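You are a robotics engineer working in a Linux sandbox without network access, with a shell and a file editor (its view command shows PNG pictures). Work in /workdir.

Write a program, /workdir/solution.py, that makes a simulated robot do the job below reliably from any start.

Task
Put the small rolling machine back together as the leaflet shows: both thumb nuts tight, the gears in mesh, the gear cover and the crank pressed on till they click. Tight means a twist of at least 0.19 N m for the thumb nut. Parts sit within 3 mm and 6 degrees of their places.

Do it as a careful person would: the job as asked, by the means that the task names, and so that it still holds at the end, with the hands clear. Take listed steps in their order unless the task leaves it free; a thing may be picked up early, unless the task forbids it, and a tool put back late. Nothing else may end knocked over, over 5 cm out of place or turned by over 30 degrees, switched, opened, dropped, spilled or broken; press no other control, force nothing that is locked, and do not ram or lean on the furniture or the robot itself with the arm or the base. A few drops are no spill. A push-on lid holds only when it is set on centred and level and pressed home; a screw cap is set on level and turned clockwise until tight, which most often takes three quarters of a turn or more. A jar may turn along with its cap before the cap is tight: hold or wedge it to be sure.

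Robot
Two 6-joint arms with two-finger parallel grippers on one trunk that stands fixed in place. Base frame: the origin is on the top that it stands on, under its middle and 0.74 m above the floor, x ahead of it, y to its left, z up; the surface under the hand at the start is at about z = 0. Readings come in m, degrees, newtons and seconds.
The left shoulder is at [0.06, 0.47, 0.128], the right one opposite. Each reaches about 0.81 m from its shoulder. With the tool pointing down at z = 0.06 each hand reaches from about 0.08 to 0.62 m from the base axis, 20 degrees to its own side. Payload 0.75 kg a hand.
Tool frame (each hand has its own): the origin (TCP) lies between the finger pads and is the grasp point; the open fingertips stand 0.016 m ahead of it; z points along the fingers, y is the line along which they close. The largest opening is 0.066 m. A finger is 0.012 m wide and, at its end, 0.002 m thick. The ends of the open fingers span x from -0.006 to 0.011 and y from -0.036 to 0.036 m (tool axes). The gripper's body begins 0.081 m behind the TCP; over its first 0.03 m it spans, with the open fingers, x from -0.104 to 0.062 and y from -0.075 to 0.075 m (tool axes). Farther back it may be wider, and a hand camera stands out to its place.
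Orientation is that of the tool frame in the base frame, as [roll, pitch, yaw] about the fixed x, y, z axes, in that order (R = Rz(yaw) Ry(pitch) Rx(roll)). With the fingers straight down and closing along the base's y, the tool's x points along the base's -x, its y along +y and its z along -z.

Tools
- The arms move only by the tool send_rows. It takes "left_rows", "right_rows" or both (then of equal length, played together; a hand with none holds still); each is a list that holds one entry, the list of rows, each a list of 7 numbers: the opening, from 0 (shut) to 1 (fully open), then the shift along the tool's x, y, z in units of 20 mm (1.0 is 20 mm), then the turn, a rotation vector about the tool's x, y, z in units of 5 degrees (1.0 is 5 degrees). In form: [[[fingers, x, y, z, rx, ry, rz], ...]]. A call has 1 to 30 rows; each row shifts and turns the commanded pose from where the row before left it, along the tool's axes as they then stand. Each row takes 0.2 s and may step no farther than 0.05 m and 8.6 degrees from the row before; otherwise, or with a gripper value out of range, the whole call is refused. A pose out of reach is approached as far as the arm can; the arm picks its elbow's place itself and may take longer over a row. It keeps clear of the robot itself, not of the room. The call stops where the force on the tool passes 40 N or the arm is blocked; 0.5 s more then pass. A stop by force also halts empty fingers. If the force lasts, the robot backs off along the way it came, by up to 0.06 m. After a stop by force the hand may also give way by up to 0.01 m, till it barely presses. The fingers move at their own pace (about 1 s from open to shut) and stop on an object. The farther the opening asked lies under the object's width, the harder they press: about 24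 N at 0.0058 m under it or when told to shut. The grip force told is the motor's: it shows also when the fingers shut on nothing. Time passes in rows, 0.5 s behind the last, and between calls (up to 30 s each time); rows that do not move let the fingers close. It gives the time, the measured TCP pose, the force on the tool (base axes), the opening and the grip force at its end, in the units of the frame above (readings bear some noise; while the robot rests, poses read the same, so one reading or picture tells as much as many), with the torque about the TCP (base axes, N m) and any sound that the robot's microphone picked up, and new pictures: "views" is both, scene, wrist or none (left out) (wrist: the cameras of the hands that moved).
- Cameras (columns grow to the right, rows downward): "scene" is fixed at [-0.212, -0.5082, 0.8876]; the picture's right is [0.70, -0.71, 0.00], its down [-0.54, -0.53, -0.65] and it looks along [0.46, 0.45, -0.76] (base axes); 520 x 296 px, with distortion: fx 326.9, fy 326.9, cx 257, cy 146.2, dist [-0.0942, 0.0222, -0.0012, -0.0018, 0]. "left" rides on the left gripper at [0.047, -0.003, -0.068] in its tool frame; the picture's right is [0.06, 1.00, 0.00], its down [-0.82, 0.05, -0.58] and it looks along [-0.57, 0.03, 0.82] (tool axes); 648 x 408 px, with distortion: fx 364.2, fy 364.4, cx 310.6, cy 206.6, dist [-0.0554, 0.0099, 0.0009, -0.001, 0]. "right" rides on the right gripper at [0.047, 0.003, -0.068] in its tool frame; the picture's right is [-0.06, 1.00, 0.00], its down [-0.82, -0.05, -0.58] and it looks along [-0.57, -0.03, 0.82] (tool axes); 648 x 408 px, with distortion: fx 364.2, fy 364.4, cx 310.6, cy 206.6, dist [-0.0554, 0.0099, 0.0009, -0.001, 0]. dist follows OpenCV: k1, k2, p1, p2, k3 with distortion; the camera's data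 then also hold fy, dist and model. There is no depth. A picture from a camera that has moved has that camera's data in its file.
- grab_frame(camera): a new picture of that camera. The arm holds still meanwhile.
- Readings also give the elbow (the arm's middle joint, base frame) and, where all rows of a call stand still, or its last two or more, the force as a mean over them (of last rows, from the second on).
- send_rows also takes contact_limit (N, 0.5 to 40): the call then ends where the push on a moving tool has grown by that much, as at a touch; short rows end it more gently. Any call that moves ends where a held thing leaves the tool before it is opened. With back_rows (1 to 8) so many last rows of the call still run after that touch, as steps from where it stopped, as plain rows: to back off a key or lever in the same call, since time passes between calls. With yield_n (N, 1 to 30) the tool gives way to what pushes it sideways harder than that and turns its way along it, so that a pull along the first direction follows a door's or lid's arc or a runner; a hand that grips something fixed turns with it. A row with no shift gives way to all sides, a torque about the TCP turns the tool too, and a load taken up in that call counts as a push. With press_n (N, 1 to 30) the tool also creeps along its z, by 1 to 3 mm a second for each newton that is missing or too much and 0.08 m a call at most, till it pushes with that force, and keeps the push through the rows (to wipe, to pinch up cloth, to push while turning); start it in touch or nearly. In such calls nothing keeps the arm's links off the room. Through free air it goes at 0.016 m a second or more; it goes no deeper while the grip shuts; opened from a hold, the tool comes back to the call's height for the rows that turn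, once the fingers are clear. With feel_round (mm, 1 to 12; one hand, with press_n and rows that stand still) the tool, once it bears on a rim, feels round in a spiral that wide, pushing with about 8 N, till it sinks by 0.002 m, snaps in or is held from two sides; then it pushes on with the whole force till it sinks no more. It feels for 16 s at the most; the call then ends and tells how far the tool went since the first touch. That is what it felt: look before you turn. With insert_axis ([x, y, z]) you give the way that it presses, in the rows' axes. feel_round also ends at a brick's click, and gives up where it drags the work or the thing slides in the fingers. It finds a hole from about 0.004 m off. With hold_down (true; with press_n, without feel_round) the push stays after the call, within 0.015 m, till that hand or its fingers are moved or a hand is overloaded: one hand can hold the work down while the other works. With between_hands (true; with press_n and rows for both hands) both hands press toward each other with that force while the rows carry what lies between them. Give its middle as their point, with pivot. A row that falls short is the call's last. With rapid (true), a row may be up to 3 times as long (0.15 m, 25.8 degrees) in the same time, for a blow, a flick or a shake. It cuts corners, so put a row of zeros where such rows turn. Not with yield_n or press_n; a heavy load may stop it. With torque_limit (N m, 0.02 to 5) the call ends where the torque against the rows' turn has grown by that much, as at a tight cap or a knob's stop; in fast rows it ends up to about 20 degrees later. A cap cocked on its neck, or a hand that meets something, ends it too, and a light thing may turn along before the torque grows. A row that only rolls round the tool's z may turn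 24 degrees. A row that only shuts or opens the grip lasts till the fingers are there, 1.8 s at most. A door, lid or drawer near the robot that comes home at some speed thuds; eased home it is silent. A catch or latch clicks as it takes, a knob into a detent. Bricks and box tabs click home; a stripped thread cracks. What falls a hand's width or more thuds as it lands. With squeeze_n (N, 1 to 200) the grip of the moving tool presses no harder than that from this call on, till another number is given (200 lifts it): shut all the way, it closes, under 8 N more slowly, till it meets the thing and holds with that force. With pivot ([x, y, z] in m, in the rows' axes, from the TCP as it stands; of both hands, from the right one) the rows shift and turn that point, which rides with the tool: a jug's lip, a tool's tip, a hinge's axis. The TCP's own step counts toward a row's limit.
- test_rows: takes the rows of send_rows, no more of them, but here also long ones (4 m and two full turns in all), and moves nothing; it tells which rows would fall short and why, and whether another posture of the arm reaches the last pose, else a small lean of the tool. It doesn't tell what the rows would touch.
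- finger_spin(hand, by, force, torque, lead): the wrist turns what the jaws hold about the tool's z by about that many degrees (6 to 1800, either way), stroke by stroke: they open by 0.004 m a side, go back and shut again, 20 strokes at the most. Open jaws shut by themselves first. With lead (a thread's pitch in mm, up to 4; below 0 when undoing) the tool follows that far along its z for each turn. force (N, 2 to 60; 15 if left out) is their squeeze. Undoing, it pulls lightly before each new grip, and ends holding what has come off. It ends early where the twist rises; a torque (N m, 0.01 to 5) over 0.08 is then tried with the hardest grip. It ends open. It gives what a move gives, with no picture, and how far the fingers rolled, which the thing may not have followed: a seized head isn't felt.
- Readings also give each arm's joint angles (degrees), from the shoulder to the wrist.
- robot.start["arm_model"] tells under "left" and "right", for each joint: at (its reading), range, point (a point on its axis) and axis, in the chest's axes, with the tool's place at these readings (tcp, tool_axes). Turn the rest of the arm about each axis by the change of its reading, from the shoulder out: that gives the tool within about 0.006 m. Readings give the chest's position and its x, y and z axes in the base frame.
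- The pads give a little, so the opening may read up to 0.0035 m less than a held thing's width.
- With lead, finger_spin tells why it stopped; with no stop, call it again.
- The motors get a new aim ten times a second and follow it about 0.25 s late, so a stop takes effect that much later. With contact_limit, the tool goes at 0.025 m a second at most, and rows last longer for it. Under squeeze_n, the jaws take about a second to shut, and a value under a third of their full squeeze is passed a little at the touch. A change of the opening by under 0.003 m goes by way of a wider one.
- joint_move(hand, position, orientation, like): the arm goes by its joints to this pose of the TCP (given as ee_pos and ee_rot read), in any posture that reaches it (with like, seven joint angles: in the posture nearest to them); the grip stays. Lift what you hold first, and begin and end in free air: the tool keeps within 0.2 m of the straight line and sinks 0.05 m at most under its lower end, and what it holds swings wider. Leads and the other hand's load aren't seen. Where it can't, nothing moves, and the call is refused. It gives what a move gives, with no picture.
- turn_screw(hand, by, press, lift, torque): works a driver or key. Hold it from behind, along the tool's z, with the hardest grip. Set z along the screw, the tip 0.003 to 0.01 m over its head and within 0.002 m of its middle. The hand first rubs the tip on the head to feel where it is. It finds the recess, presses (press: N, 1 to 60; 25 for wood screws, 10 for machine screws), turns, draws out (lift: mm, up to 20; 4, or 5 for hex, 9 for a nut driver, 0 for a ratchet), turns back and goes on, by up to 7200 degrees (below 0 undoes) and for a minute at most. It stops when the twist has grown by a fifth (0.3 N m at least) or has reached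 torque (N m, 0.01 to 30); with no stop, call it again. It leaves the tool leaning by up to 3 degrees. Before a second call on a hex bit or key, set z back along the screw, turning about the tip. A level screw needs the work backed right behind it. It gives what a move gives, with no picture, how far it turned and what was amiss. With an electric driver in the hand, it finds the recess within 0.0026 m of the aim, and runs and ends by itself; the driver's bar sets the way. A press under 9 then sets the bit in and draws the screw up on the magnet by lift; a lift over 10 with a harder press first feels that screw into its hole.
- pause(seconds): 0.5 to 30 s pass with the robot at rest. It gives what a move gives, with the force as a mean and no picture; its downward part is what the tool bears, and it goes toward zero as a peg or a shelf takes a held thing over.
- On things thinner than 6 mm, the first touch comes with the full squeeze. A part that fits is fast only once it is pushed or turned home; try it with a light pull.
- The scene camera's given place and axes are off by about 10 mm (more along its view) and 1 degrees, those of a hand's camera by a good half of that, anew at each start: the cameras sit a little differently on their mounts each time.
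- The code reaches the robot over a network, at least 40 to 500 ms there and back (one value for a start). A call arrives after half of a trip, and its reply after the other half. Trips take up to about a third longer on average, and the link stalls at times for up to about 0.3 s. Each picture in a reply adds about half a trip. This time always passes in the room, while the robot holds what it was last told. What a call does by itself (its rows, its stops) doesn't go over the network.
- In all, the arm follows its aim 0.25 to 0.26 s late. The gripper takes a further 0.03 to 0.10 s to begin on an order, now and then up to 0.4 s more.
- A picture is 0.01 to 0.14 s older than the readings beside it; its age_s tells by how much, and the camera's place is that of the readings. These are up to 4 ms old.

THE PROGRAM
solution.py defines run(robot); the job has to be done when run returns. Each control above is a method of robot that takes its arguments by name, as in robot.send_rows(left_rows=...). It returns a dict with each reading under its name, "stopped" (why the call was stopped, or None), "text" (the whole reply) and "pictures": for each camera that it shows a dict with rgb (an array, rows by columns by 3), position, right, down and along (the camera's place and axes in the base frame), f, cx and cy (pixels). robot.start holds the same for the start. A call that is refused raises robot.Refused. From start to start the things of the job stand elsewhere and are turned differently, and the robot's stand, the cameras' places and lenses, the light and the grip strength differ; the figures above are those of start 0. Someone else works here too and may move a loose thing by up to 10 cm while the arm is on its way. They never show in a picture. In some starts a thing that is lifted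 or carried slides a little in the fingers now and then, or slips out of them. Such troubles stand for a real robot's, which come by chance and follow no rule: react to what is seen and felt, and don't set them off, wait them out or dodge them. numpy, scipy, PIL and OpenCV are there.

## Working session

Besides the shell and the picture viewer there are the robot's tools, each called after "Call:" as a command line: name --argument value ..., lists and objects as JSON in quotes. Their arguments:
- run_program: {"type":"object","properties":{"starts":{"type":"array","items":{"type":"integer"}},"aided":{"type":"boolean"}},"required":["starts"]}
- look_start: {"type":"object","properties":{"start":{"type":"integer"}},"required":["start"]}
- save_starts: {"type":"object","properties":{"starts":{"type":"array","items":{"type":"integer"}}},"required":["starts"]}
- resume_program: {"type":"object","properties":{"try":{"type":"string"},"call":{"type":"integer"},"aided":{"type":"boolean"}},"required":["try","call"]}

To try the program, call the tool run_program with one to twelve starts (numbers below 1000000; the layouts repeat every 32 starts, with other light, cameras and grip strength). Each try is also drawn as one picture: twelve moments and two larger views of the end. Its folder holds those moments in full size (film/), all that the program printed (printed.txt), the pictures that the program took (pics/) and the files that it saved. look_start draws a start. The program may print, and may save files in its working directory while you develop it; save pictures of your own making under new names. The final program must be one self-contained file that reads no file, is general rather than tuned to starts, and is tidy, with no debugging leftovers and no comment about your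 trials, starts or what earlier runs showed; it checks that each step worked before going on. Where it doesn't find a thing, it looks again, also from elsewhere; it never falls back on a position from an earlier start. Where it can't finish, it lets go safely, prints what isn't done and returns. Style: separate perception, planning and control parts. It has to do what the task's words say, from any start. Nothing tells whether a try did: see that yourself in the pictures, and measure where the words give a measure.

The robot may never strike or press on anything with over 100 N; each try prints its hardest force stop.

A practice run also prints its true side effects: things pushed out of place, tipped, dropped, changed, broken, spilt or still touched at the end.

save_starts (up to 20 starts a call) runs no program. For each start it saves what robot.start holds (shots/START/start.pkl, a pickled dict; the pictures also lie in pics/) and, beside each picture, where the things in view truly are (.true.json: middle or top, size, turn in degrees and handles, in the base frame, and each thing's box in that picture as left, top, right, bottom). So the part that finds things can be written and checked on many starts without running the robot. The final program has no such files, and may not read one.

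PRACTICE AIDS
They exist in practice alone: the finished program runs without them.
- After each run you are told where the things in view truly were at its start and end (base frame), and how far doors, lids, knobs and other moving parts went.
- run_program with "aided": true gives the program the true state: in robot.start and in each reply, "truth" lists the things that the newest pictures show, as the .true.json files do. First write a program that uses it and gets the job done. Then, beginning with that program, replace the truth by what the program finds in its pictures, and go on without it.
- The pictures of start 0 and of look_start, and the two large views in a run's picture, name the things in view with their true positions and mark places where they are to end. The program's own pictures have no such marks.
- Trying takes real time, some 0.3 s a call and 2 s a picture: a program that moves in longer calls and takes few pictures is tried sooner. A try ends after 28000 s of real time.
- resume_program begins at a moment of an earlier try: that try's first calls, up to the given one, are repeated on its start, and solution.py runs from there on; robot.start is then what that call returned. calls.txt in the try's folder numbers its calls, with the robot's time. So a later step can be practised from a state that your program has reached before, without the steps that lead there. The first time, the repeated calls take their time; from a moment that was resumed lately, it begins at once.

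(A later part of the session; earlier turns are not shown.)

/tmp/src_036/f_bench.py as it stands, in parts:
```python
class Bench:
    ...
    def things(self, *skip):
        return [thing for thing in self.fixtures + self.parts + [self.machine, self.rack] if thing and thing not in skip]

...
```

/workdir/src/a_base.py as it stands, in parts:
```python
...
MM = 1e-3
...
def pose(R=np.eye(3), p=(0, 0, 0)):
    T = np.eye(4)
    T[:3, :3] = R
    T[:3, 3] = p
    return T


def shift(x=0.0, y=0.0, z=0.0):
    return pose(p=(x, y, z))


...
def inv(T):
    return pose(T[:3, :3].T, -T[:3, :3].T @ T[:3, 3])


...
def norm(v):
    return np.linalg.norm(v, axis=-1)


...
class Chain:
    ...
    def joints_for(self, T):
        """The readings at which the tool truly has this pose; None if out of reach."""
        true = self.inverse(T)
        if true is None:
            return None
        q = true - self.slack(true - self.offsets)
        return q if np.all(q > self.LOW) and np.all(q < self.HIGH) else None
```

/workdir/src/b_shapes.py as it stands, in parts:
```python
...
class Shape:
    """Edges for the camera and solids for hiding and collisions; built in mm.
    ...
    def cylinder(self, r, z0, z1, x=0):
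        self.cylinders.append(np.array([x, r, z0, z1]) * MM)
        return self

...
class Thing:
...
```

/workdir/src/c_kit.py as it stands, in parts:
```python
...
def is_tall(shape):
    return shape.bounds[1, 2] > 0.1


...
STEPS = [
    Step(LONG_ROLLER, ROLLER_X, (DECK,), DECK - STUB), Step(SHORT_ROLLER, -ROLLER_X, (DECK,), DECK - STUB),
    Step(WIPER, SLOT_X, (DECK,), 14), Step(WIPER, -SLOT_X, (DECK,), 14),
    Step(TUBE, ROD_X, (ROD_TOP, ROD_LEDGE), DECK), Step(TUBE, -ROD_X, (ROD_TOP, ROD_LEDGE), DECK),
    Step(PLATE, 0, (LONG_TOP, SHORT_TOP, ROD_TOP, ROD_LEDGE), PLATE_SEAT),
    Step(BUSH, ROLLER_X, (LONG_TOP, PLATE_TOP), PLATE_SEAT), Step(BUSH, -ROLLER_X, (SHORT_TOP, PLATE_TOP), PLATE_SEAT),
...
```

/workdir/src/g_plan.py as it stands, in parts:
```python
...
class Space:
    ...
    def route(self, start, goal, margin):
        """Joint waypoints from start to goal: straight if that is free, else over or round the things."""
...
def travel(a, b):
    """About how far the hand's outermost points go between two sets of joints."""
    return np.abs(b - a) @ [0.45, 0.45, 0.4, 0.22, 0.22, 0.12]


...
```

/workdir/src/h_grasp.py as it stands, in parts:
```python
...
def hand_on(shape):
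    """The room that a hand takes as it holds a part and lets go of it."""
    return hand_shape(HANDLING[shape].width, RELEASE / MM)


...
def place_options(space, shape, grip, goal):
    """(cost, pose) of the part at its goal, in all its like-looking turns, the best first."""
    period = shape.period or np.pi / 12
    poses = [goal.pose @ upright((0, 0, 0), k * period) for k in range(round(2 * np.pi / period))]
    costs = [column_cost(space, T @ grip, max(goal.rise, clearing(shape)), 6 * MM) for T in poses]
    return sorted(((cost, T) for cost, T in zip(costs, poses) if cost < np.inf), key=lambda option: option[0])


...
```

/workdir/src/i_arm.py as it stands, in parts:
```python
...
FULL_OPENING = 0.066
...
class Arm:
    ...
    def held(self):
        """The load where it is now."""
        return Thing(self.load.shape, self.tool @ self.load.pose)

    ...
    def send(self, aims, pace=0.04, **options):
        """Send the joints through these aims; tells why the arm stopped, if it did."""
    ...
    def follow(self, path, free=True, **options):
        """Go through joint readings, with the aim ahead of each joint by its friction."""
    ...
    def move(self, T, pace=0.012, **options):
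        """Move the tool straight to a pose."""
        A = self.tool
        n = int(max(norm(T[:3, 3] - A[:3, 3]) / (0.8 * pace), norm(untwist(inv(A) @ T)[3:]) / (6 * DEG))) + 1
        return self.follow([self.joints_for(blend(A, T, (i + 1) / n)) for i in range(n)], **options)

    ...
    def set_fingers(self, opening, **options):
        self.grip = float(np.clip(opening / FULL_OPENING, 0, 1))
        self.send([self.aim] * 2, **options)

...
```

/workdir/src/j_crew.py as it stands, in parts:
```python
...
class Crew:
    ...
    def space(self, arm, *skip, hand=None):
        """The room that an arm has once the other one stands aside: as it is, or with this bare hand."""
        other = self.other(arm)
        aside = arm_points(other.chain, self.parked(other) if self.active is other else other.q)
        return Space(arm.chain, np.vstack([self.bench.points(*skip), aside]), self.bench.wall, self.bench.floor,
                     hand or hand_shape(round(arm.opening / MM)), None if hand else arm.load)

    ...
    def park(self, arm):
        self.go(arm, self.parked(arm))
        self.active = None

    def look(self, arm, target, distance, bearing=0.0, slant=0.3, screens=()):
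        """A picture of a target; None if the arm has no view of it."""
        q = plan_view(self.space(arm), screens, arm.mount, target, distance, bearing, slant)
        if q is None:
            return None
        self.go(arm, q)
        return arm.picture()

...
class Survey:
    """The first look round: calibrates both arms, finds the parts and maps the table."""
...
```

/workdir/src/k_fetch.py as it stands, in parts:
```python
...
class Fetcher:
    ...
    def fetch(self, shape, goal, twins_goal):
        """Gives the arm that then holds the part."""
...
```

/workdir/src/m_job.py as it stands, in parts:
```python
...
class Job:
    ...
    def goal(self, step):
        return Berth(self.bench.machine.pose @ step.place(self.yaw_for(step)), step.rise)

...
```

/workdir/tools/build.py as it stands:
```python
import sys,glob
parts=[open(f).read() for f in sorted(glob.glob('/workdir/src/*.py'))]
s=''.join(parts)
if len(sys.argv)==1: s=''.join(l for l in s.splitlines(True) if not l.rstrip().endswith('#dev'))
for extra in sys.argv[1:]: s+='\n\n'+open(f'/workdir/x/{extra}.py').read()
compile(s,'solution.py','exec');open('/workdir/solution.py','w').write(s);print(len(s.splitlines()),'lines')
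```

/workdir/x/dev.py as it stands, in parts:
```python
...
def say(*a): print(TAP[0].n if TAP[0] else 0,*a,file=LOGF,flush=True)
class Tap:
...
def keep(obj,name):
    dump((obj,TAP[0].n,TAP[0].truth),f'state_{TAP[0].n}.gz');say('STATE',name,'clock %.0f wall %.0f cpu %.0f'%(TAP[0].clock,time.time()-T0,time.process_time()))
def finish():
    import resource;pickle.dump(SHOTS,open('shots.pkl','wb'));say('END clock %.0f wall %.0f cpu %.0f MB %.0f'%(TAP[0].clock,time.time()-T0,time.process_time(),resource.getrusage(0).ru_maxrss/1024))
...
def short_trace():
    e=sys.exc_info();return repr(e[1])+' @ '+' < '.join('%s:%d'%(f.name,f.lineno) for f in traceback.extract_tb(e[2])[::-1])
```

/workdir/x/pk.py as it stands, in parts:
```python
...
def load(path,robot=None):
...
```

```bash
cd /workdir; cat > x/e16.py <<'E'
def run(robot):
    job=Job(Tap(robot));crew=job.crew;bench=job.bench;rng=np.random.default_rng(int(abs(robot.start['left_ee_pos'][0])*1e4))
    Survey(crew).run();keep(job,'surveyed')
    for i in rng.permutation(len(STEPS)):
        step=STEPS[i];shape=step.shape
        try:
            arm=job.fetcher.fetch(shape,job.goal(step),None);m=bench.machine
            o=place_options(crew.space(arm,hand=hand_on(shape)),shape,inv(arm.load.pose),job.goal(step))
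            q=arm.joints_for(shift(z=step.rise)@o[0][1]@inv(arm.load.pose));way=[arm.q]+crew.space(arm).route(arm.q,q,10*MM)
            L=np.r_[0,np.cumsum([travel(a,b) for a,b in zip(way,way[1:])])];u=rng.uniform(0.05,.95)*L[-1];k=np.searchsorted(L,u)
            arm.follow(way[1:k]+[way[k-1]+(way[k]-way[k-1])*(u-L[k-1])/(L[k]-L[k-1])]);at=arm.held.middle;arm.load=None
            arm.set_fingers(FULL_OPENING);arm.send([arm.aim]*10);arm.move(shift(z=.02)@arm.tool) 
            crew.park(arm);arm.send([arm.aim],views='both')
            old=[t.middle for t in bench.things()]
            c=[t for t in TAP[0].truth if t['name']==shape.name and min(norm(np.array(t['centre'])-p) for p in old)>.012]
            if not c:
                p=crew.look(arm,at*[1,1,0],.35,0,.1)
                c=[t for t in TAP[0].truth if t['name']==shape.name and min(norm(np.array(t['centre'])-p) for p in old)>.012]
            say('FELL',shape.name,'from',at/MM,c and {k:v for k,v in c[0].items() if k!='name'})
            if not c: continue
            t=c[0];ce=np.array(t['centre']);r=max(t['size'])/2/MM*.8
            bench.fixtures.append(Thing(Shape('x').cylinder(min(r,35),-8,max(t['foot_top_z'][1]-ce[2],.005)/MM),pose(p=ce)))
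            for view in ((.2,0,.35),(.2,1.5,.7),(.33,0,.1)):
                a=min(crew.arms,key=lambda a:norm(a.chain.shoulder-ce))
                p=crew.look(a,ce,view[0]+.05*is_tall(shape),*view[1:])
                if p: p.shot['fell']=t;p.shot['tag']='fell'
        except Exception: say('NOTE',short_trace())
    keep(job,'end');finish()
E
python tools/build.py pk dev e16
```

```text
2542 lines
```

Call:
run_program --starts '[15,16,18,20,21,23]' --aided true

```text
start 15: the program ran to its end; ended at 815 s after 468 calls; force stops 0; side effects: none; picture: runs/044_start15/film.png
truly, at the start (base frame, m): end housing middle [0.111, 0.175, 0.078], turned -152.0 degrees; long roller middle [0.381, 0.298, 0.093], turned -87.0 degrees; short roller middle [0.384, 0.238, 0.085], turned -87.0 degrees; side plate middle [0.302, -0.094, 0.015], turned -85.0 degrees; blue wiper middle [0.311, 0.295, 0.066], turned -87.0 degrees; spacer tube middle [0.387, 0.178, 0.075], turned -87.0 degrees; nylon bush middle [0.285, 0.099, 0.007], turned -2.0 degrees; brass gear middle [0.125, -0.1, 0.005], turned 8.0 degrees; blue wiper middle [0.314, 0.235, 0.066], turned -87.0 degrees; spacer tube middle [0.317, 0.175, 0.075], turned -87.0 degrees; nylon bush middle [0.058, -0.103, 0.007], turned 118.0 degrees; brass gear middle [0.385, 0.021, 0.005], turned -26.0 degrees; thumb nut middle [0.086, -0.206, 0.009], turned -40.0 degrees; thumb nut middle [0.22, 0.143, 0.009], turned 79.0 degrees; gear cover middle [0.294, -0.287, 0.013], turned -17.0 degrees; crank middle [0.238, 0.386, 0.018], turned 40.0 degrees
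truly, at the end (base frame, m): end housing middle [0.111, 0.175, 0.078], turned -152.0 degrees; long roller middle [0.38, 0.298, 0.093], turned -88.0 degrees; short roller middle [0.384, 0.238, 0.085], turned -87.0 degrees; side plate middle [0.15, 0.103, 0.014], turned -135.0 degrees; blue wiper middle [0.194, 0.199, 0.023], turned 28.0 degrees; spacer tube middle [0.306, 0.161, 0.075], turned -68.0 degrees; nylon bush middle [0.22, 0.154, 0.007], turned -27.0 degrees; brass gear middle [0.16, 0.146, 0.005], turned 62.0 degrees; blue wiper middle [0.314, 0.235, 0.066], turned -87.0 degrees; spacer tube middle [0.075, 0.145, 0.081], turned -177.0 degrees; nylon bush middle [0.181, 0.029, 0.01], turned 66.0 degrees; brass gear middle [0.313, 0.028, 0.005], turned -44.0 degrees; thumb nut middle [0.114, -0.016, 0.009], turned 37.0 degrees; thumb nut middle [0.098, 0.069, 0.009], turned -142.0 degrees; gear cover middle [0.067, 0.051, 0.013], turned -39.0 degrees; crank middle [0.153, 0.052, 0.009], turned -120.0 degrees

start 16: the program ran to its end; ended at 972 s after 441 calls; force stops 0; side effects: none; picture: runs/044_start16/film.png
truly, at the start (base frame, m): end housing middle [0.235, 0.057, 0.078], turned 24.0 degrees; long roller middle [0.304, 0.402, 0.093], turned -104.0 degrees; short roller middle [0.29, 0.343, 0.085], turned -104.0 degrees; side plate middle [0.368, -0.1, 0.015], turned -66.0 degrees; blue wiper middle [0.236, 0.418, 0.066], turned -104.0 degrees; spacer tube middle [0.276, 0.285, 0.075], turned -104.0 degrees; nylon bush middle [0.096, -0.061, 0.007], turned 141.0 degrees; brass gear middle [0.395, 0.079, 0.005], turned -6.0 degrees; blue wiper middle [0.222, 0.36, 0.066], turned -104.0 degrees; spacer tube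 middle [0.208, 0.301, 0.075], turned -104.0 degrees; nylon bush middle [0.244, -0.158, 0.007], turned -33.0 degrees; brass gear middle [0.226, -0.227, 0.005], turned 36.0 degrees; thumb nut middle [0.067, -0.132, 0.009], turned 15.0 degrees; thumb nut middle [0.158, 0.168, 0.009], turned 15.0 degrees; gear cover middle [0.399, -0.23, 0.013], turned 164.0 degrees; crank middle [0.368, 0.175, 0.018], turned 168.0 degrees
truly, at the end (base frame, m): end housing middle [0.235, 0.057, 0.078], turned 24.0 degrees; long roller middle [0.306, 0.114, 0.013], turned -172.0 degrees; short roller middle [0.33, 0.233, 0.013], turned -173.0 degrees; side plate middle [0.355, -0.072, 0.015], turned -54.0 degrees; blue wiper middle [0.157, 0.405, 0.014], turned -14.0 degrees; spacer tube middle [0.362, 0.102, 0.006], turned -136.0 degrees; nylon bush middle [0.147, -0.039, 0.007], turned 120.0 degrees; brass gear middle [0.243, 0.118, 0.005], turned 36.0 degrees; blue wiper middle [0.402, 0.34, 0.003], turned -62.0 degrees; spacer tube middle [0.167, 0.096, 0.055], turned -104.0 degrees; nylon bush middle [0.253, -0.099, 0.007], turned -34.0 degrees; brass gear middle [0.282, 0.0, 0.005], turned 157.0 degrees; thumb nut middle [0.249, 0.0, 0.01], turned 75.0 degrees; thumb nut middle [0.185, -0.118, 0.012], turned 70.0 degrees; gear cover middle [0.397, -0.198, 0.013], turned 170.0 degrees; crank middle [0.425, 0.09, 0.009], turned 149.0 degrees

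start 18: the program crashed; ended at 109 s after 61 calls; force stops 0; side effects: none; picture: runs/044_start18/film.png
truly, at the start (base frame, m): end housing middle [0.332, 0.062, 0.078], turned -19.0 degrees; long roller middle [0.307, 0.381, 0.093], turned -90.0 degrees; short roller middle [0.307, 0.321, 0.085], turned -90.0 degrees; side plate middle [0.356, -0.113, 0.015], turned -107.0 degrees; blue wiper middle [0.237, 0.381, 0.066], turned -90.0 degrees; spacer tube middle [0.308, 0.261, 0.075], turned -90.0 degrees; nylon bush middle [0.184, 0.107, 0.007], turned -97.0 degrees; brass gear middle [0.221, 0.175, 0.005], turned -69.0 degrees; blue wiper middle [0.237, 0.321, 0.066], turned -90.0 degrees; spacer tube middle [0.238, 0.261, 0.075], turned -90.0 degrees; nylon bush middle [0.227, 0.042, 0.007], turned 68.0 degrees; brass gear middle [0.155, -0.105, 0.005], turned 163.0 degrees; thumb nut middle [0.214, -0.221, 0.009], turned -175.0 degrees; thumb nut middle [0.052, -0.116, 0.009], turned 35.0 degrees; gear cover middle [0.229, -0.13, 0.013], turned 76.0 degrees; crank middle [0.413, 0.25, 0.018], turned 90.0 degrees
truly, at the end (base frame, m): end housing middle [0.332, 0.062, 0.078], turned -19.0 degrees; long roller middle [0.307, 0.381, 0.093], turned -90.0 degrees; short roller middle [0.307, 0.321, 0.085], turned -90.0 degrees; side plate middle [0.356, -0.113, 0.015], turned -107.0 degrees; blue wiper middle [0.237, 0.381, 0.066], turned -90.0 degrees; spacer tube middle [0.308, 0.261, 0.075], turned -90.0 degrees; nylon bush middle [0.184, 0.107, 0.007], turned -97.0 degrees; brass gear middle [0.221, 0.175, 0.005], turned -69.0 degrees; blue wiper middle [0.237, 0.321, 0.066], turned -90.0 degrees; spacer tube middle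 [0.238, 0.261, 0.075], turned -90.0 degrees; nylon bush middle [0.227, 0.042, 0.007], turned 68.0 degrees; brass gear middle [0.155, -0.105, 0.005], turned 163.0 degrees; thumb nut middle [0.214, -0.221, 0.009], turned -175.0 degrees; thumb nut middle [0.052, -0.116, 0.009], turned 35.0 degrees; gear cover middle [0.229, -0.13, 0.013], turned 76.0 degrees; clear barrel middle [0.29, -0.51, 0.056], turned -90.0 degrees
Traceback (most recent call last):
  File "solution.py", line 2517, in run
    Survey(crew).run();keep(job,'surveyed')
    ~~~~~~~~~~~~~~~~^^
  File "solution.py", line 1774, in run
    self.calibrate(crew.left, HOUSING, np.array([0.24, 0.12, 0]))
    ~~~~~~~~~~~~~~^^^^^^^^^^^^^^^^^^^^^^^^^^^^^^^^^^^^^^^^^^^^^^^
  File "solution.py", line 1823, in calibrate
    raise Trouble("the %s arm could not be calibrated" % arm.side)
<run_path>.Trouble: the left arm could not be calibrated

start 20: the program ran to its end; ended at 790 s after 456 calls; force stops 0; side effects: none; picture: runs/044_start20/film.png
truly, at the start (base frame, m): end housing middle [0.251, 0.093, 0.078], turned 74.0 degrees; long roller middle [0.3, 0.366, 0.093], turned -100.0 degrees; short roller middle [0.289, 0.307, 0.085], turned -100.0 degrees; side plate middle [0.356, -0.09, 0.015], turned -87.0 degrees; blue wiper middle [0.231, 0.379, 0.066], turned -100.0 degrees; spacer tube middle [0.279, 0.248, 0.075], turned -100.0 degrees; brass gear middle [0.352, 0.047, 0.005], turned -109.0 degrees; blue wiper middle [0.22, 0.32, 0.066], turned -100.0 degrees; spacer tube middle [0.21, 0.261, 0.075], turned -100.0 degrees; nylon bush middle [0.297, -0.168, 0.007], turned -75.0 degrees; brass gear middle [0.449, -0.208, 0.005], turned -58.0 degrees; thumb nut middle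 [0.194, -0.153, 0.009], turned 117.0 degrees; thumb nut middle [0.169, -0.337, 0.009], turned 39.0 degrees; gear cover middle [0.19, -0.253, 0.013], turned -152.0 degrees; crank middle [0.4, 0.442, 0.018], turned -165.0 degrees; clear barrel middle [0.29, -0.51, 0.056], turned -90.0 degrees
truly, at the end (base frame, m): end housing middle [0.251, 0.093, 0.078], turned 74.0 degrees; long roller middle [0.397, 0.333, 0.017], turned -89.0 degrees; short roller middle [0.38, 0.217, 0.013], turned -157.0 degrees; side plate middle [0.199, 0.146, 0.003], turned 76.0 degrees; blue wiper middle [0.401, 0.124, 0.003], turned -25.0 degrees; spacer tube middle [0.283, 0.192, 0.055], turned -129.0 degrees; nylon bush middle [0.165, 0.179, 0.007], turned 44.0 degrees; brass gear middle [0.312, 0.069, 0.005], turned -122.0 degrees; blue wiper middle [0.227, 0.306, 0.08], turned -110.0 degrees; spacer tube middle [0.339, 0.109, 0.006], turned -159.0 degrees; nylon bush middle [0.383, 0.032, 0.007], turned -163.0 degrees; brass gear middle [0.4, 0.006, 0.005], turned -16.0 degrees; thumb nut middle [0.187, 0.014, 0.012], turned 65.0 degrees; thumb nut middle [0.124, -0.004, 0.009], turned 21.0 degrees; gear cover middle [0.167, -0.085, 0.013], turned 23.0 degrees; crank middle [0.453, 0.463, 0.009], turned -153.0 degrees

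start 21: the program ran to its end; ended at 692 s after 400 calls; force stops 0; side effects: none; picture: runs/044_start21/film.png
truly, at the start (base frame, m): end housing middle [0.255, 0.031, 0.078], turned -78.0 degrees; long roller middle [0.299, 0.337, 0.093], turned -91.0 degrees; short roller middle [0.298, 0.277, 0.085], turned -91.0 degrees; side plate middle [0.388, -0.044, 0.015], turned -71.0 degrees; blue wiper middle [0.229, 0.338, 0.066], turned -91.0 degrees; spacer tube middle [0.297, 0.217, 0.075], turned -91.0 degrees; nylon bush middle [0.114, 0.28, 0.007], turned -151.0 degrees; brass gear middle [0.088, 0.113, 0.005], turned 82.0 degrees; blue wiper middle [0.228, 0.278, 0.066], turned -91.0 degrees; spacer tube middle [0.227, 0.218, 0.075], turned -91.0 degrees; nylon bush middle [0.15, 0.079, 0.007], turned -27.0 degrees; brass gear middle [0.133, 0.015, 0.005], turned 68.0 degrees; thumb nut middle [0.307, -0.152, 0.009], turned -113.0 degrees; thumb nut middle [0.443, -0.188, 0.009], turned -58.0 degrees; gear cover middle [0.123, -0.217, 0.013], turned -137.0 degrees; crank middle [0.378, 0.301, 0.018], turned 106.0 degrees
truly, at the end (base frame, m): end housing middle [0.255, 0.031, 0.078], turned -78.0 degrees; long roller middle [0.309, 0.124, 0.084], turned -114.0 degrees; short roller middle [0.423, 0.234, 0.013], turned -83.0 degrees; side plate middle [0.324, -0.002, 0.003], turned -78.0 degrees; blue wiper middle [0.245, 0.144, 0.003], turned -26.0 degrees; spacer tube middle [0.267, 0.171, 0.055], turned -113.0 degrees; nylon bush middle [0.248, 0.027, 0.033], turned -84.0 degrees; brass gear middle [0.202, 0.046, 0.005], turned 84.0 degrees; blue wiper middle [0.306, 0.015, 0.016], turned -158.0 degrees; spacer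 tube middle [0.171, 0.03, 0.032], turned 3.0 degrees; nylon bush middle [0.152, 0.079, 0.007], turned -34.0 degrees; brass gear middle [0.215, 0.004, 0.014], turned 81.0 degrees; thumb nut middle [0.259, -0.078, 0.01], turned 2.0 degrees; thumb nut middle [0.31, 0.054, 0.015], turned 121.0 degrees; gear cover middle [0.144, -0.017, 0.013], turned -72.0 degrees; crank middle [0.378, 0.301, 0.018], turned 106.0 degrees

start 23: the program ran to its end; ended at 1002 s after 504 calls; force stops 0; side effects: none; picture: runs/044_start23/film.png
truly, at the start (base frame, m): end housing middle [0.268, 0.107, 0.078], turned -74.0 degrees; long roller middle [0.283, 0.366, 0.093], turned -82.0 degrees; short roller middle [0.291, 0.307, 0.085], turned -82.0 degrees; side plate middle [0.372, -0.055, 0.015], turned -84.0 degrees; blue wiper middle [0.213, 0.356, 0.066], turned -82.0 degrees; spacer tube middle [0.299, 0.247, 0.075], turned -82.0 degrees; nylon bush middle [0.161, 0.129, 0.007], turned -20.0 degrees; brass gear middle [0.274, -0.032, 0.005], turned -21.0 degrees; blue wiper middle [0.222, 0.297, 0.066], turned -82.0 degrees; spacer tube middle [0.23, 0.237, 0.075], turned -82.0 degrees; nylon bush middle [0.185, 0.06, 0.007], turned -60.0 degrees; brass gear middle [0.426, -0.271, 0.005], turned 65.0 degrees; thumb nut middle [0.214, -0.034, 0.009], turned 78.0 degrees; clear barrel middle [0.29, -0.51, 0.056], turned -90.0 degrees; knurled head middle [0.28, -0.43, 0.011], turned -90.0 degrees; teal end cap middle [0.27, -0.365, 0.008], turned 90.0 degrees
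truly, at the end (base frame, m): end housing middle [0.268, 0.107, 0.078], turned -74.0 degrees; long roller middle [0.382, 0.171, 0.012], turned 100.0 degrees; short roller middle [0.276, 0.322, 0.032], turned -87.0 degrees; side plate middle [0.295, 0.06, 0.029], turned -170.0 degrees; blue wiper middle [0.158, 0.285, 0.003], turned 5.0 degrees; spacer tube middle [0.296, 0.231, 0.075], turned -93.0 degrees; nylon bush middle [0.16, 0.131, 0.007], turned -18.0 degrees; brass gear middle [0.257, 0.094, 0.034], turned 10.0 degrees; blue wiper middle [0.246, 0.221, 0.033], turned 18.0 degrees; spacer tube middle [0.314, 0.022, 0.031], turned 137.0 degrees; nylon bush middle [0.192, 0.065, 0.007], turned -48.0 degrees; brass gear middle [0.186, 0.034, 0.005], turned 60.0 degrees; thumb nut middle [0.144, 0.01, 0.009], turned 168.0 degrees; thumb nut middle [0.255, 0.004, 0.009], turned 77.0 degrees; gear cover middle [0.297, 0.139, 0.039], turned -98.0 degrees; crank middle [0.351, 0.269, 0.018], turned -84.0 degrees
```

```bash
cd /workdir; cut -c1-160 runs/044_start18/log.txt; ls runs/044_start18/pics | grep png | tr '\n' ' '; grep -h "FELL\|NOTE" runs/044*/log.txt | sed "s/'centre': //;s/'size': //;s/'foot_top_z': //" | cut -d' ' -f3- | sort | cut -c1-170
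```

```text
17 sweep left 0.827
19    loc 7 calibrate end housing 0.78 262 [ 5.7  3.6  6.4 -4.5 -2.4 -0.1]
21    loc 8 calibrate end housing 0.86 231 [ 3.4 14.9 -0.3  2.   2.6  2.9]
23    loc 9 calibrate end housing 0.17 245 [ 4.8  2.  -0.6  0.1  0.1  0.1]
25    loc 10 calibrate end housing 0.6 262 [-5.   1.1  3.5  0.1  0.7 -1.2]
27    loc 11 calibrate end housing 0.58 262 [ 4.6 -4.  -1.6 -0.6  0.5  1. ]
29    loc 12 calibrate end housing 0.89 250 [ 1.8  1.   2.7  0.5  0.3 -1.2]
31 sweep left 0.644
33 sweep left 0.354
35    loc 15 calibrate end housing 0.78 262 [  7.7 -10.2  -2.9  -1.5  -1.7   0.6]
37    loc 16 calibrate end housing 0.94 255 [4.5 9.5 1.3 2.9 3.1 1.8]
39    loc 17 calibrate end housing 0.4 243 [ 7.2 -1.2  0.   0.  -0.2  0.5]
41    loc 18 calibrate end housing 0.32 262 [ -1.3 -10.5   1.4  -1.3  -0.   -0.2]
43    loc 19 calibrate end housing 0.58 263 [ 4.2 -3.1 -1.9 -0.5  0.8  1. ]
45    loc 20 calibrate end housing 0.64 239 [-3.6 -4.7  0.6  1.   0.4 -0.4]
47 sweep left 0.638
49 sweep left 0.372
51    loc 23 calibrate end housing 0.74 262 [ 20.6 -22.1  -3.7  -0.2  -2.2   1.4]
53    loc 24 calibrate end housing 0.56 262 [ 2.4  3.8  1.3  1.   0.5 -0. ]
55    loc 25 calibrate end housing 0.94 239 [-2.1 -4.5  6.1  1.2  3.8 -1.6]
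57    loc 26 calibrate end housing 0.09 262 [1.3 0.6 0.5 0.1 0.2 0. ]
59    loc 27 calibrate end housing 0.43 262 [ 3.   3.5 -1.3  0.5  0.   0.2]
61    loc 28 calibrate end housing 0.14 257 [-0.   1.8  0.4 -0.3  0.4  0.5]
000_left.png 000_right.png 000_scene.png 006_left.png 008_left.png 011_left.png 013_right.png 015_right.png 018_right.png 020_left.png 023_left.png 026_left.png 028_left.png 031_left.png 034_left.png 036_left.png 039_left.png 041_left.png 044_left.png 046_left.png 049_left.png 052_left.png 055_left.png 057_left.png 060_left.png 062_left.png 065_left.png 067_left.png 070_left.png 072_left.png 075_left.png 078_left.png Dropped('the short roller slipped out of the fingers') @ send:1573 < send:2482 < follow:1586 < run:2525
Trouble('a pose is out of reach') @ joints_for:1596 < move:1603 < run:2526
Trouble('no arm can bring the blue wiper to its place') @ choose:1935 < fetch:1916 < run:2521
Trouble('no arm can bring the crank to its place') @ choose:1935 < fetch:1916 < run:2521
Trouble('no arm can bring the short roller to its place') @ choose:1935 < fetch:1916 < run:2521
TypeError('can only concatenate list (not "NoneType") to list') @ run:2523
blue wiper from [140.05 167.36 108.15] {[0.139, 0.172, 0.086], [0.006, 0.02, 0.12], 'yaw': -152.0, 'tilt': 0, [0.026, 0.146]}
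blue wiper from [239.06 301.37 105.98] {[0.4, 0.123, 0.003], [0.006, 0.02, 0.12], 'yaw': -21.0, 'tilt': 90, [0.0, 0.006]}
blue wiper from [241.26 270.09 109.61] {[0.239, 0.278, 0.08], [0.006, 0.02, 0.12], 'yaw': -82.0, 'tilt': 0, [0.02, 0.14]}
blue wiper from [243.11 293.04 261.29] {[0.158, 0.285, 0.003], [0.006, 0.02, 0.12], 'yaw': 5.0, 'tilt': 90, [0.0, 0.006]}
blue wiper from [273.4   86.63 206.53] {[0.245, 0.144, 0.003], [0.006, 0.02, 0.12], 'yaw': -15.0, 'tilt': 90, [0.0, 0.006]}
blue wiper from [276.54  81.91 137.71] {[0.306, 0.015, 0.016], [0.006, 0.02, 0.12], 'yaw': -158.0, 'tilt': 90, [0.006, 0.026]}
blue wiper from [280.66 402.73 261.03] {[0.158, 0.404, 0.014], [0.006, 0.02, 0.12], 'yaw': -14.0, 'tilt': 100, [0.0, 0.029]}
blue wiper from [282.5  276.65 208.01] {[0.402, 0.34, 0.003], [0.006, 0.02, 0.12], 'yaw': -62.0, 'tilt': 90, [0.0, 0.006]}
blue wiper from [332.17  75.47 219.88] {[0.37, 0.164, 0.003], [0.006, 0.02, 0.12], 'yaw': -180.0, 'tilt': 90, [0.0, 0.006]}
brass gear from [109.42  70.03 178.08] {[0.16, 0.146, 0.005], [0.03, 0.029, 0.01], 'yaw': 62.0, 'tilt': 0, [0.0, 0.01]}
brass gear from [187.05  25.59  90.9 ] {[0.186, 0.034, 0.005], [0.03, 0.029, 0.01], 'yaw': 60.0, 'tilt': 0, [0.0, 0.01]}
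brass gear from [206.13  49.2  133.43] {[0.202, 0.046, 0.005], [0.03, 0.029, 0.01], 'yaw': 84.0, 'tilt': 0, [0.0, 0.01]}
brass gear from [232.81  10.73 148.5 ] {[0.227, 0.008, 0.031], [0.03, 0.029, 0.01], 'yaw': 67.0, 'tilt': 0, [0.026, 0.036]}
brass gear from [254.85  51.05 175.92] {[0.243, 0.118, 0.005], [0.03, 0.029, 0.01], 'yaw': 36.0, 'tilt': 180, [0.0, 0.01]}
brass gear from [257.1   23.29 168.59] {[0.282, 0.0, 0.005], [0.03, 0.029, 0.01], 'yaw': 157.0, 'tilt': 0, [0.0, 0.01]}
brass gear from [258.11  74.76 179.25] {[0.257, 0.094, 0.034], [0.03, 0.029, 0.01], 'yaw': 10.0, 'tilt': 14, [0.026, 0.043]}
brass gear from [308.81  31.47  85.6 ] {[0.313, 0.028, 0.005], [0.03, 0.029, 0.01], 'yaw': -44.0, 'tilt': 0, [0.0, 0.01]}
brass gear from [314.64  59.49 103.12] {[0.312, 0.069, 0.005], [0.03, 0.029, 0.01], 'yaw': -122.0, 'tilt': 0, [0.0, 0.01]}
brass gear from [380.93 -28.66 111.4 ] {[0.4, 0.006, 0.005], [0.03, 0.029, 0.01], 'yaw': -16.0, 'tilt': 180, [0.0, 0.01]}
crank from [136.01 159.33 234.55] {[0.152, 0.052, 0.009], [0.083, 0.018, 0.036], 'yaw': -118.0, 'tilt': 90, [0.0, 0.018]}
crank from [325.04  73.32 161.99] {[0.429, 0.093, 0.014], [0.083, 0.018, 0.036], 'yaw': 155.0, 'tilt': 69, [-0.002, 0.029]}
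crank from [358.45 259.69 147.34] {[0.351, 0.269, 0.018], [0.083, 0.018, 0.036], 'yaw': -84.0, 'tilt': 0, [0.0, 0.036]}
crank from [401.14 418.52 127.5 ] {[0.453, 0.463, 0.009], [0.083, 0.018, 0.036], 'yaw': -153.0, 'tilt': 90, [0.0, 0.018]}
gear cover from [ 397.65 -195.31   58.9 ] {[0.397, -0.198, 0.013], [0.068, 0.042, 0.026], 'yaw': 170.0, 'tilt': 0, [0.0, 0.026]}
gear cover from [115.59 134.25 200.75] {[0.09, 0.073, 0.021], [0.068, 0.042, 0.026], 'yaw': -45.0, 'tilt': 154, [0.0, 0.042]}
gear cover from [214.06  17.06 178.06] {[0.167, -0.085, 0.013], [0.068, 0.042, 0.026], 'yaw': 23.0, 'tilt': 180, [0.0, 0.026]}
gear cover from [220.24  -7.   171.46] {[0.144, -0.017, 0.013], [0.068, 0.042, 0.026], 'yaw': -72.0, 'tilt': 180, [0.0, 0.026]}
gear cover from [267.95 105.14 228.07] {[0.297, 0.14, 0.039], [0.068, 0.042, 0.026], 'yaw': -98.0, 'tilt': 178, [0.025, 0.053]}
long roller from [291.9  124.08 125.01] {[0.382, 0.17, 0.013], [0.025, 0.025, 0.168], 'yaw': 100.0, 'tilt': 90, [-0.003, 0.028]}
long roller from [295.03 240.96 144.39] {[0.317, 0.115, 0.013], [0.025, 0.025, 0.168], 'yaw': -172.0, 'tilt': 90, [-0.001, 0.026]}
long roller from [311.72 130.3  155.55] {[0.309, 0.124, 0.084], [0.025, 0.025, 0.168], 'yaw': -114.0, 'tilt': 0, [0.0, 0.168]}
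long roller from [320.06 329.18 137.2 ] {[0.397, 0.333, 0.017], [0.025, 0.025, 0.168], 'yaw': -89.0, 'tilt': 97, [-0.008, 0.042]}
nylon bush from [143.77 -35.1   85.64] {[0.147, -0.039, 0.007], [0.021, 0.02, 0.014], 'yaw': 120.0, 'tilt': 0, [0.0, 0.014]}
nylon bush from [153.27  82.62  89.46] {[0.152, 0.079, 0.007], [0.021, 0.02, 0.014], 'yaw': -34.0, 'tilt': 0, [0.0, 0.014]}
nylon bush from [157.79 124.55  64.7 ] {[0.16, 0.131, 0.007], [0.021, 0.02, 0.014], 'yaw': -18.0, 'tilt': 0, [0.0, 0.014]}
nylon bush from [160.34  34.81 111.89] {[0.181, 0.029, 0.01], [0.021, 0.02, 0.014], 'yaw': 66.0, 'tilt': 90, [0.0, 0.02]}
nylon bush from [168.54 175.49 111.91] {[0.165, 0.179, 0.007], [0.021, 0.02, 0.014], 'yaw': 44.0, 'tilt': 0, [0.0, 0.014]}
nylon bush from [188.42  58.54  68.55] {[0.192, 0.065, 0.007], [0.021, 0.02, 0.014], 'yaw': -48.0, 'tilt': 0, [0.0, 0.014]}
nylon bush from [210.52 137.   132.01] {[0.213, 0.135, 0.007], [0.021, 0.02, 0.014], 'yaw': -24.0, 'tilt': 0, [0.0, 0.014]}
nylon bush from [251.81  31.59 189.5 ] {[0.248, 0.027, 0.033], [0.021, 0.02, 0.014], 'yaw': -84.0, 'tilt': 0, [0.026, 0.04]}
nylon bush from [253.82 -98.85  66.44] {[0.253, -0.099, 0.007], [0.021, 0.02, 0.014], 'yaw': -34.0, 'tilt': 0, [0.0, 0.014]}
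nylon bush from [279.78  38.42 152.55] {[0.383, 0.032, 0.007], [0.021, 0.02, 0.014], 'yaw': -163.0, 'tilt': 180, [0.0, 0.014]}
short roller from [319.84 201.25 148.57] {[0.357, 0.226, 0.015], [0.025, 0.025, 0.152], 'yaw': -155.0, 'tilt': 88, [-0.005, 0.035]}
short roller from [338.01 219.2  143.29] {[0.423, 0.234, 0.013], [0.025, 0.025, 0.152], 'yaw': -83.0, 'tilt': 90, [-0.003, 0.028]}
short roller from [359.18 315.79 152.51] {[0.276, 0.322, 0.032], [0.025, 0.025, 0.152], 'yaw': -87.0, 'tilt': 90, [0.018, 0.047]}
side plate from [144.49 104.49 195.26] {[0.15, 0.103, 0.014], [0.132, 0.054, 0.006], 'yaw': -135.0, 'tilt': 14, [0.0, 0.028]}
side plate from [225.95 143.22 221.56] {[0.199, 0.146, 0.003], [0.132, 0.054, 0.006], 'yaw': 76.0, 'tilt': 180, [0.0, 0.006]}
side plate from [294.57  43.98 196.05] {[0.295, 0.06, 0.029], [0.132, 0.054, 0.006], 'yaw': -170.0, 'tilt': 0, [0.026, 0.032]}
side plate from [296.12   8.47 187.76] {[0.32, -0.002, 0.016], [0.132, 0.054, 0.006], 'yaw': -81.0, 'tilt': 30, [0.0, 0.032]}
side plate from [352.27 -68.57  59.29] {[0.355, -0.072, 0.015], [0.132, 0.054, 0.006], 'yaw': -54.0, 'tilt': 0, [0.012, 0.018]}
spacer tube from [ 71.01 146.63 292.45] {[0.075, 0.145, 0.081], [0.013, 0.012, 0.11], 'yaw': -177.0, 'tilt': 0, [0.026, 0.136]}
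spacer tube from [164.85  99.97 248.07] {[0.167, 0.096, 0.055], [0.013, 0.012, 0.11], 'yaw': -104.0, 'tilt': 0, [0.0, 0.11]}
spacer tube from [242.57 137.14 211.11] {[0.283, 0.192, 0.055], [0.013, 0.012, 0.11], 'yaw': -129.0, 'tilt': 0, [0.0, 0.11]}
spacer tube from [270.47 176.54 175.6 ] {[0.267, 0.171, 0.055], [0.013, 0.012, 0.11], 'yaw': -113.0, 'tilt': 0, [0.0, 0.11]}
spacer tube from [281.43  86.75 216.21] {[0.297, 0.229, 0.075], [0.013, 0.012, 0.11], 'yaw': -93.0, 'tilt': 0, [0.02, 0.13]}
spacer tube from [285.25 186.6  179.59] {[0.283, 0.192, 0.055], [0.013, 0.012, 0.11], 'yaw': -129.0, 'tilt': 0, [0.0, 0.11]}
spacer tube from [289.47  95.04 242.01] {[0.362, 0.102, 0.006], [0.013, 0.012, 0.11], 'yaw': -136.0, 'tilt': 90, [-0.003, 0.015]}
spacer tube from [297.38 220.89 133.3 ] {[0.297, 0.229, 0.075], [0.013, 0.012, 0.11], 'yaw': -93.0, 'tilt': 0, [0.02, 0.13]}
spacer tube from [304.58 164.3  157.16] {[0.306, 0.161, 0.075], [0.013, 0.012, 0.11], 'yaw': -68.0, 'tilt': 0, [0.02, 0.13]}
thumb nut from [116.83   0.83  57.4 ] {[0.118, 0.001, 0.009], [0.025, 0.024, 0.017], 'yaw': -96.0, 'tilt': 0, [0.0, 0.017]}
thumb nut from [117.18  93.81 143.34] {[0.119, 0.093, 0.009], [0.025, 0.024, 0.017], 'yaw': 68.0, 'tilt': 0, [0.0, 0.017]}
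thumb nut from [125.51  -7.29  77.71] {[0.124, -0.004, 0.009], [0.025, 0.024, 0.017], 'yaw': 21.0, 'tilt': 0, [0.0, 0.017]}
thumb nut from [140.55   4.3   61.42] {[0.144, 0.01, 0.009], [0.025, 0.024, 0.017], 'yaw': 168.0, 'tilt': 0, [0.0, 0.017]}
thumb nut from [180.03  39.1  194.96] {[0.185, -0.118, 0.012], [0.025, 0.024, 0.017], 'yaw': 70.0, 'tilt': 90, [-0.005, 0.029]}
thumb nut from [237.04  -1.07 152.98] {[0.187, 0.014, 0.012], [0.025, 0.024, 0.017], 'yaw': 66.0, 'tilt': 90, [-0.005, 0.029]}
thumb nut from [248.7   14.61 169.54] {[0.252, 0.013, 0.009], [0.025, 0.024, 0.017], 'yaw': 50.0, 'tilt': 0, [0.0, 0.017]}
thumb nut from [251.59  -5.01 118.23] {[0.255, 0.004, 0.009], [0.025, 0.024, 0.017], 'yaw': 77.0, 'tilt': 0, [0.0, 0.017]}
thumb nut from [295.23 -44.18 148.45] {[0.259, -0.078, 0.01], [0.025, 0.024, 0.017], 'yaw': 2.0, 'tilt': 49, [-0.007, 0.027]}
thumb nut from [347.71  29.69 145.38] {[0.309, 0.053, 0.015], [0.025, 0.024, 0.017], 'yaw': 122.0, 'tilt': 180, [0.006, 0.023]}
```

```bash
cd /workdir; ls; wc -l src/*.py x/*.py
```

```text
pics
runs
shots
solution.py
src
start0
tools
v
x
   193 src/a_base.py
   188 src/b_shapes.py
   157 src/c_kit.py
   307 src/d_vision.py
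   238 src/e_scan.py
    27 src/f_bench.py
   194 src/g_plan.py
   161 src/h_grasp.py
   183 src/i_arm.py
   246 src/j_crew.py
   156 src/k_fetch.py
   243 src/l_fit.py
   134 src/m_job.py
    50 x/dev.py
    22 x/e1.py
    14 x/e10.py
    12 x/e11.py
    27 x/e12.py
     8 x/e13.py
    58 x/e14.py
    38 x/e15.py
    28 x/e16.py
    14 x/e2.py
    21 x/e3.py
    20 x/e4.py
    23 x/e5.py
    11 x/e6.py
    24 x/e7.py
    18 x/e8.py
     9 x/e9.py
   107 x/lab.py
    31 x/pk.py
  2962 total
```

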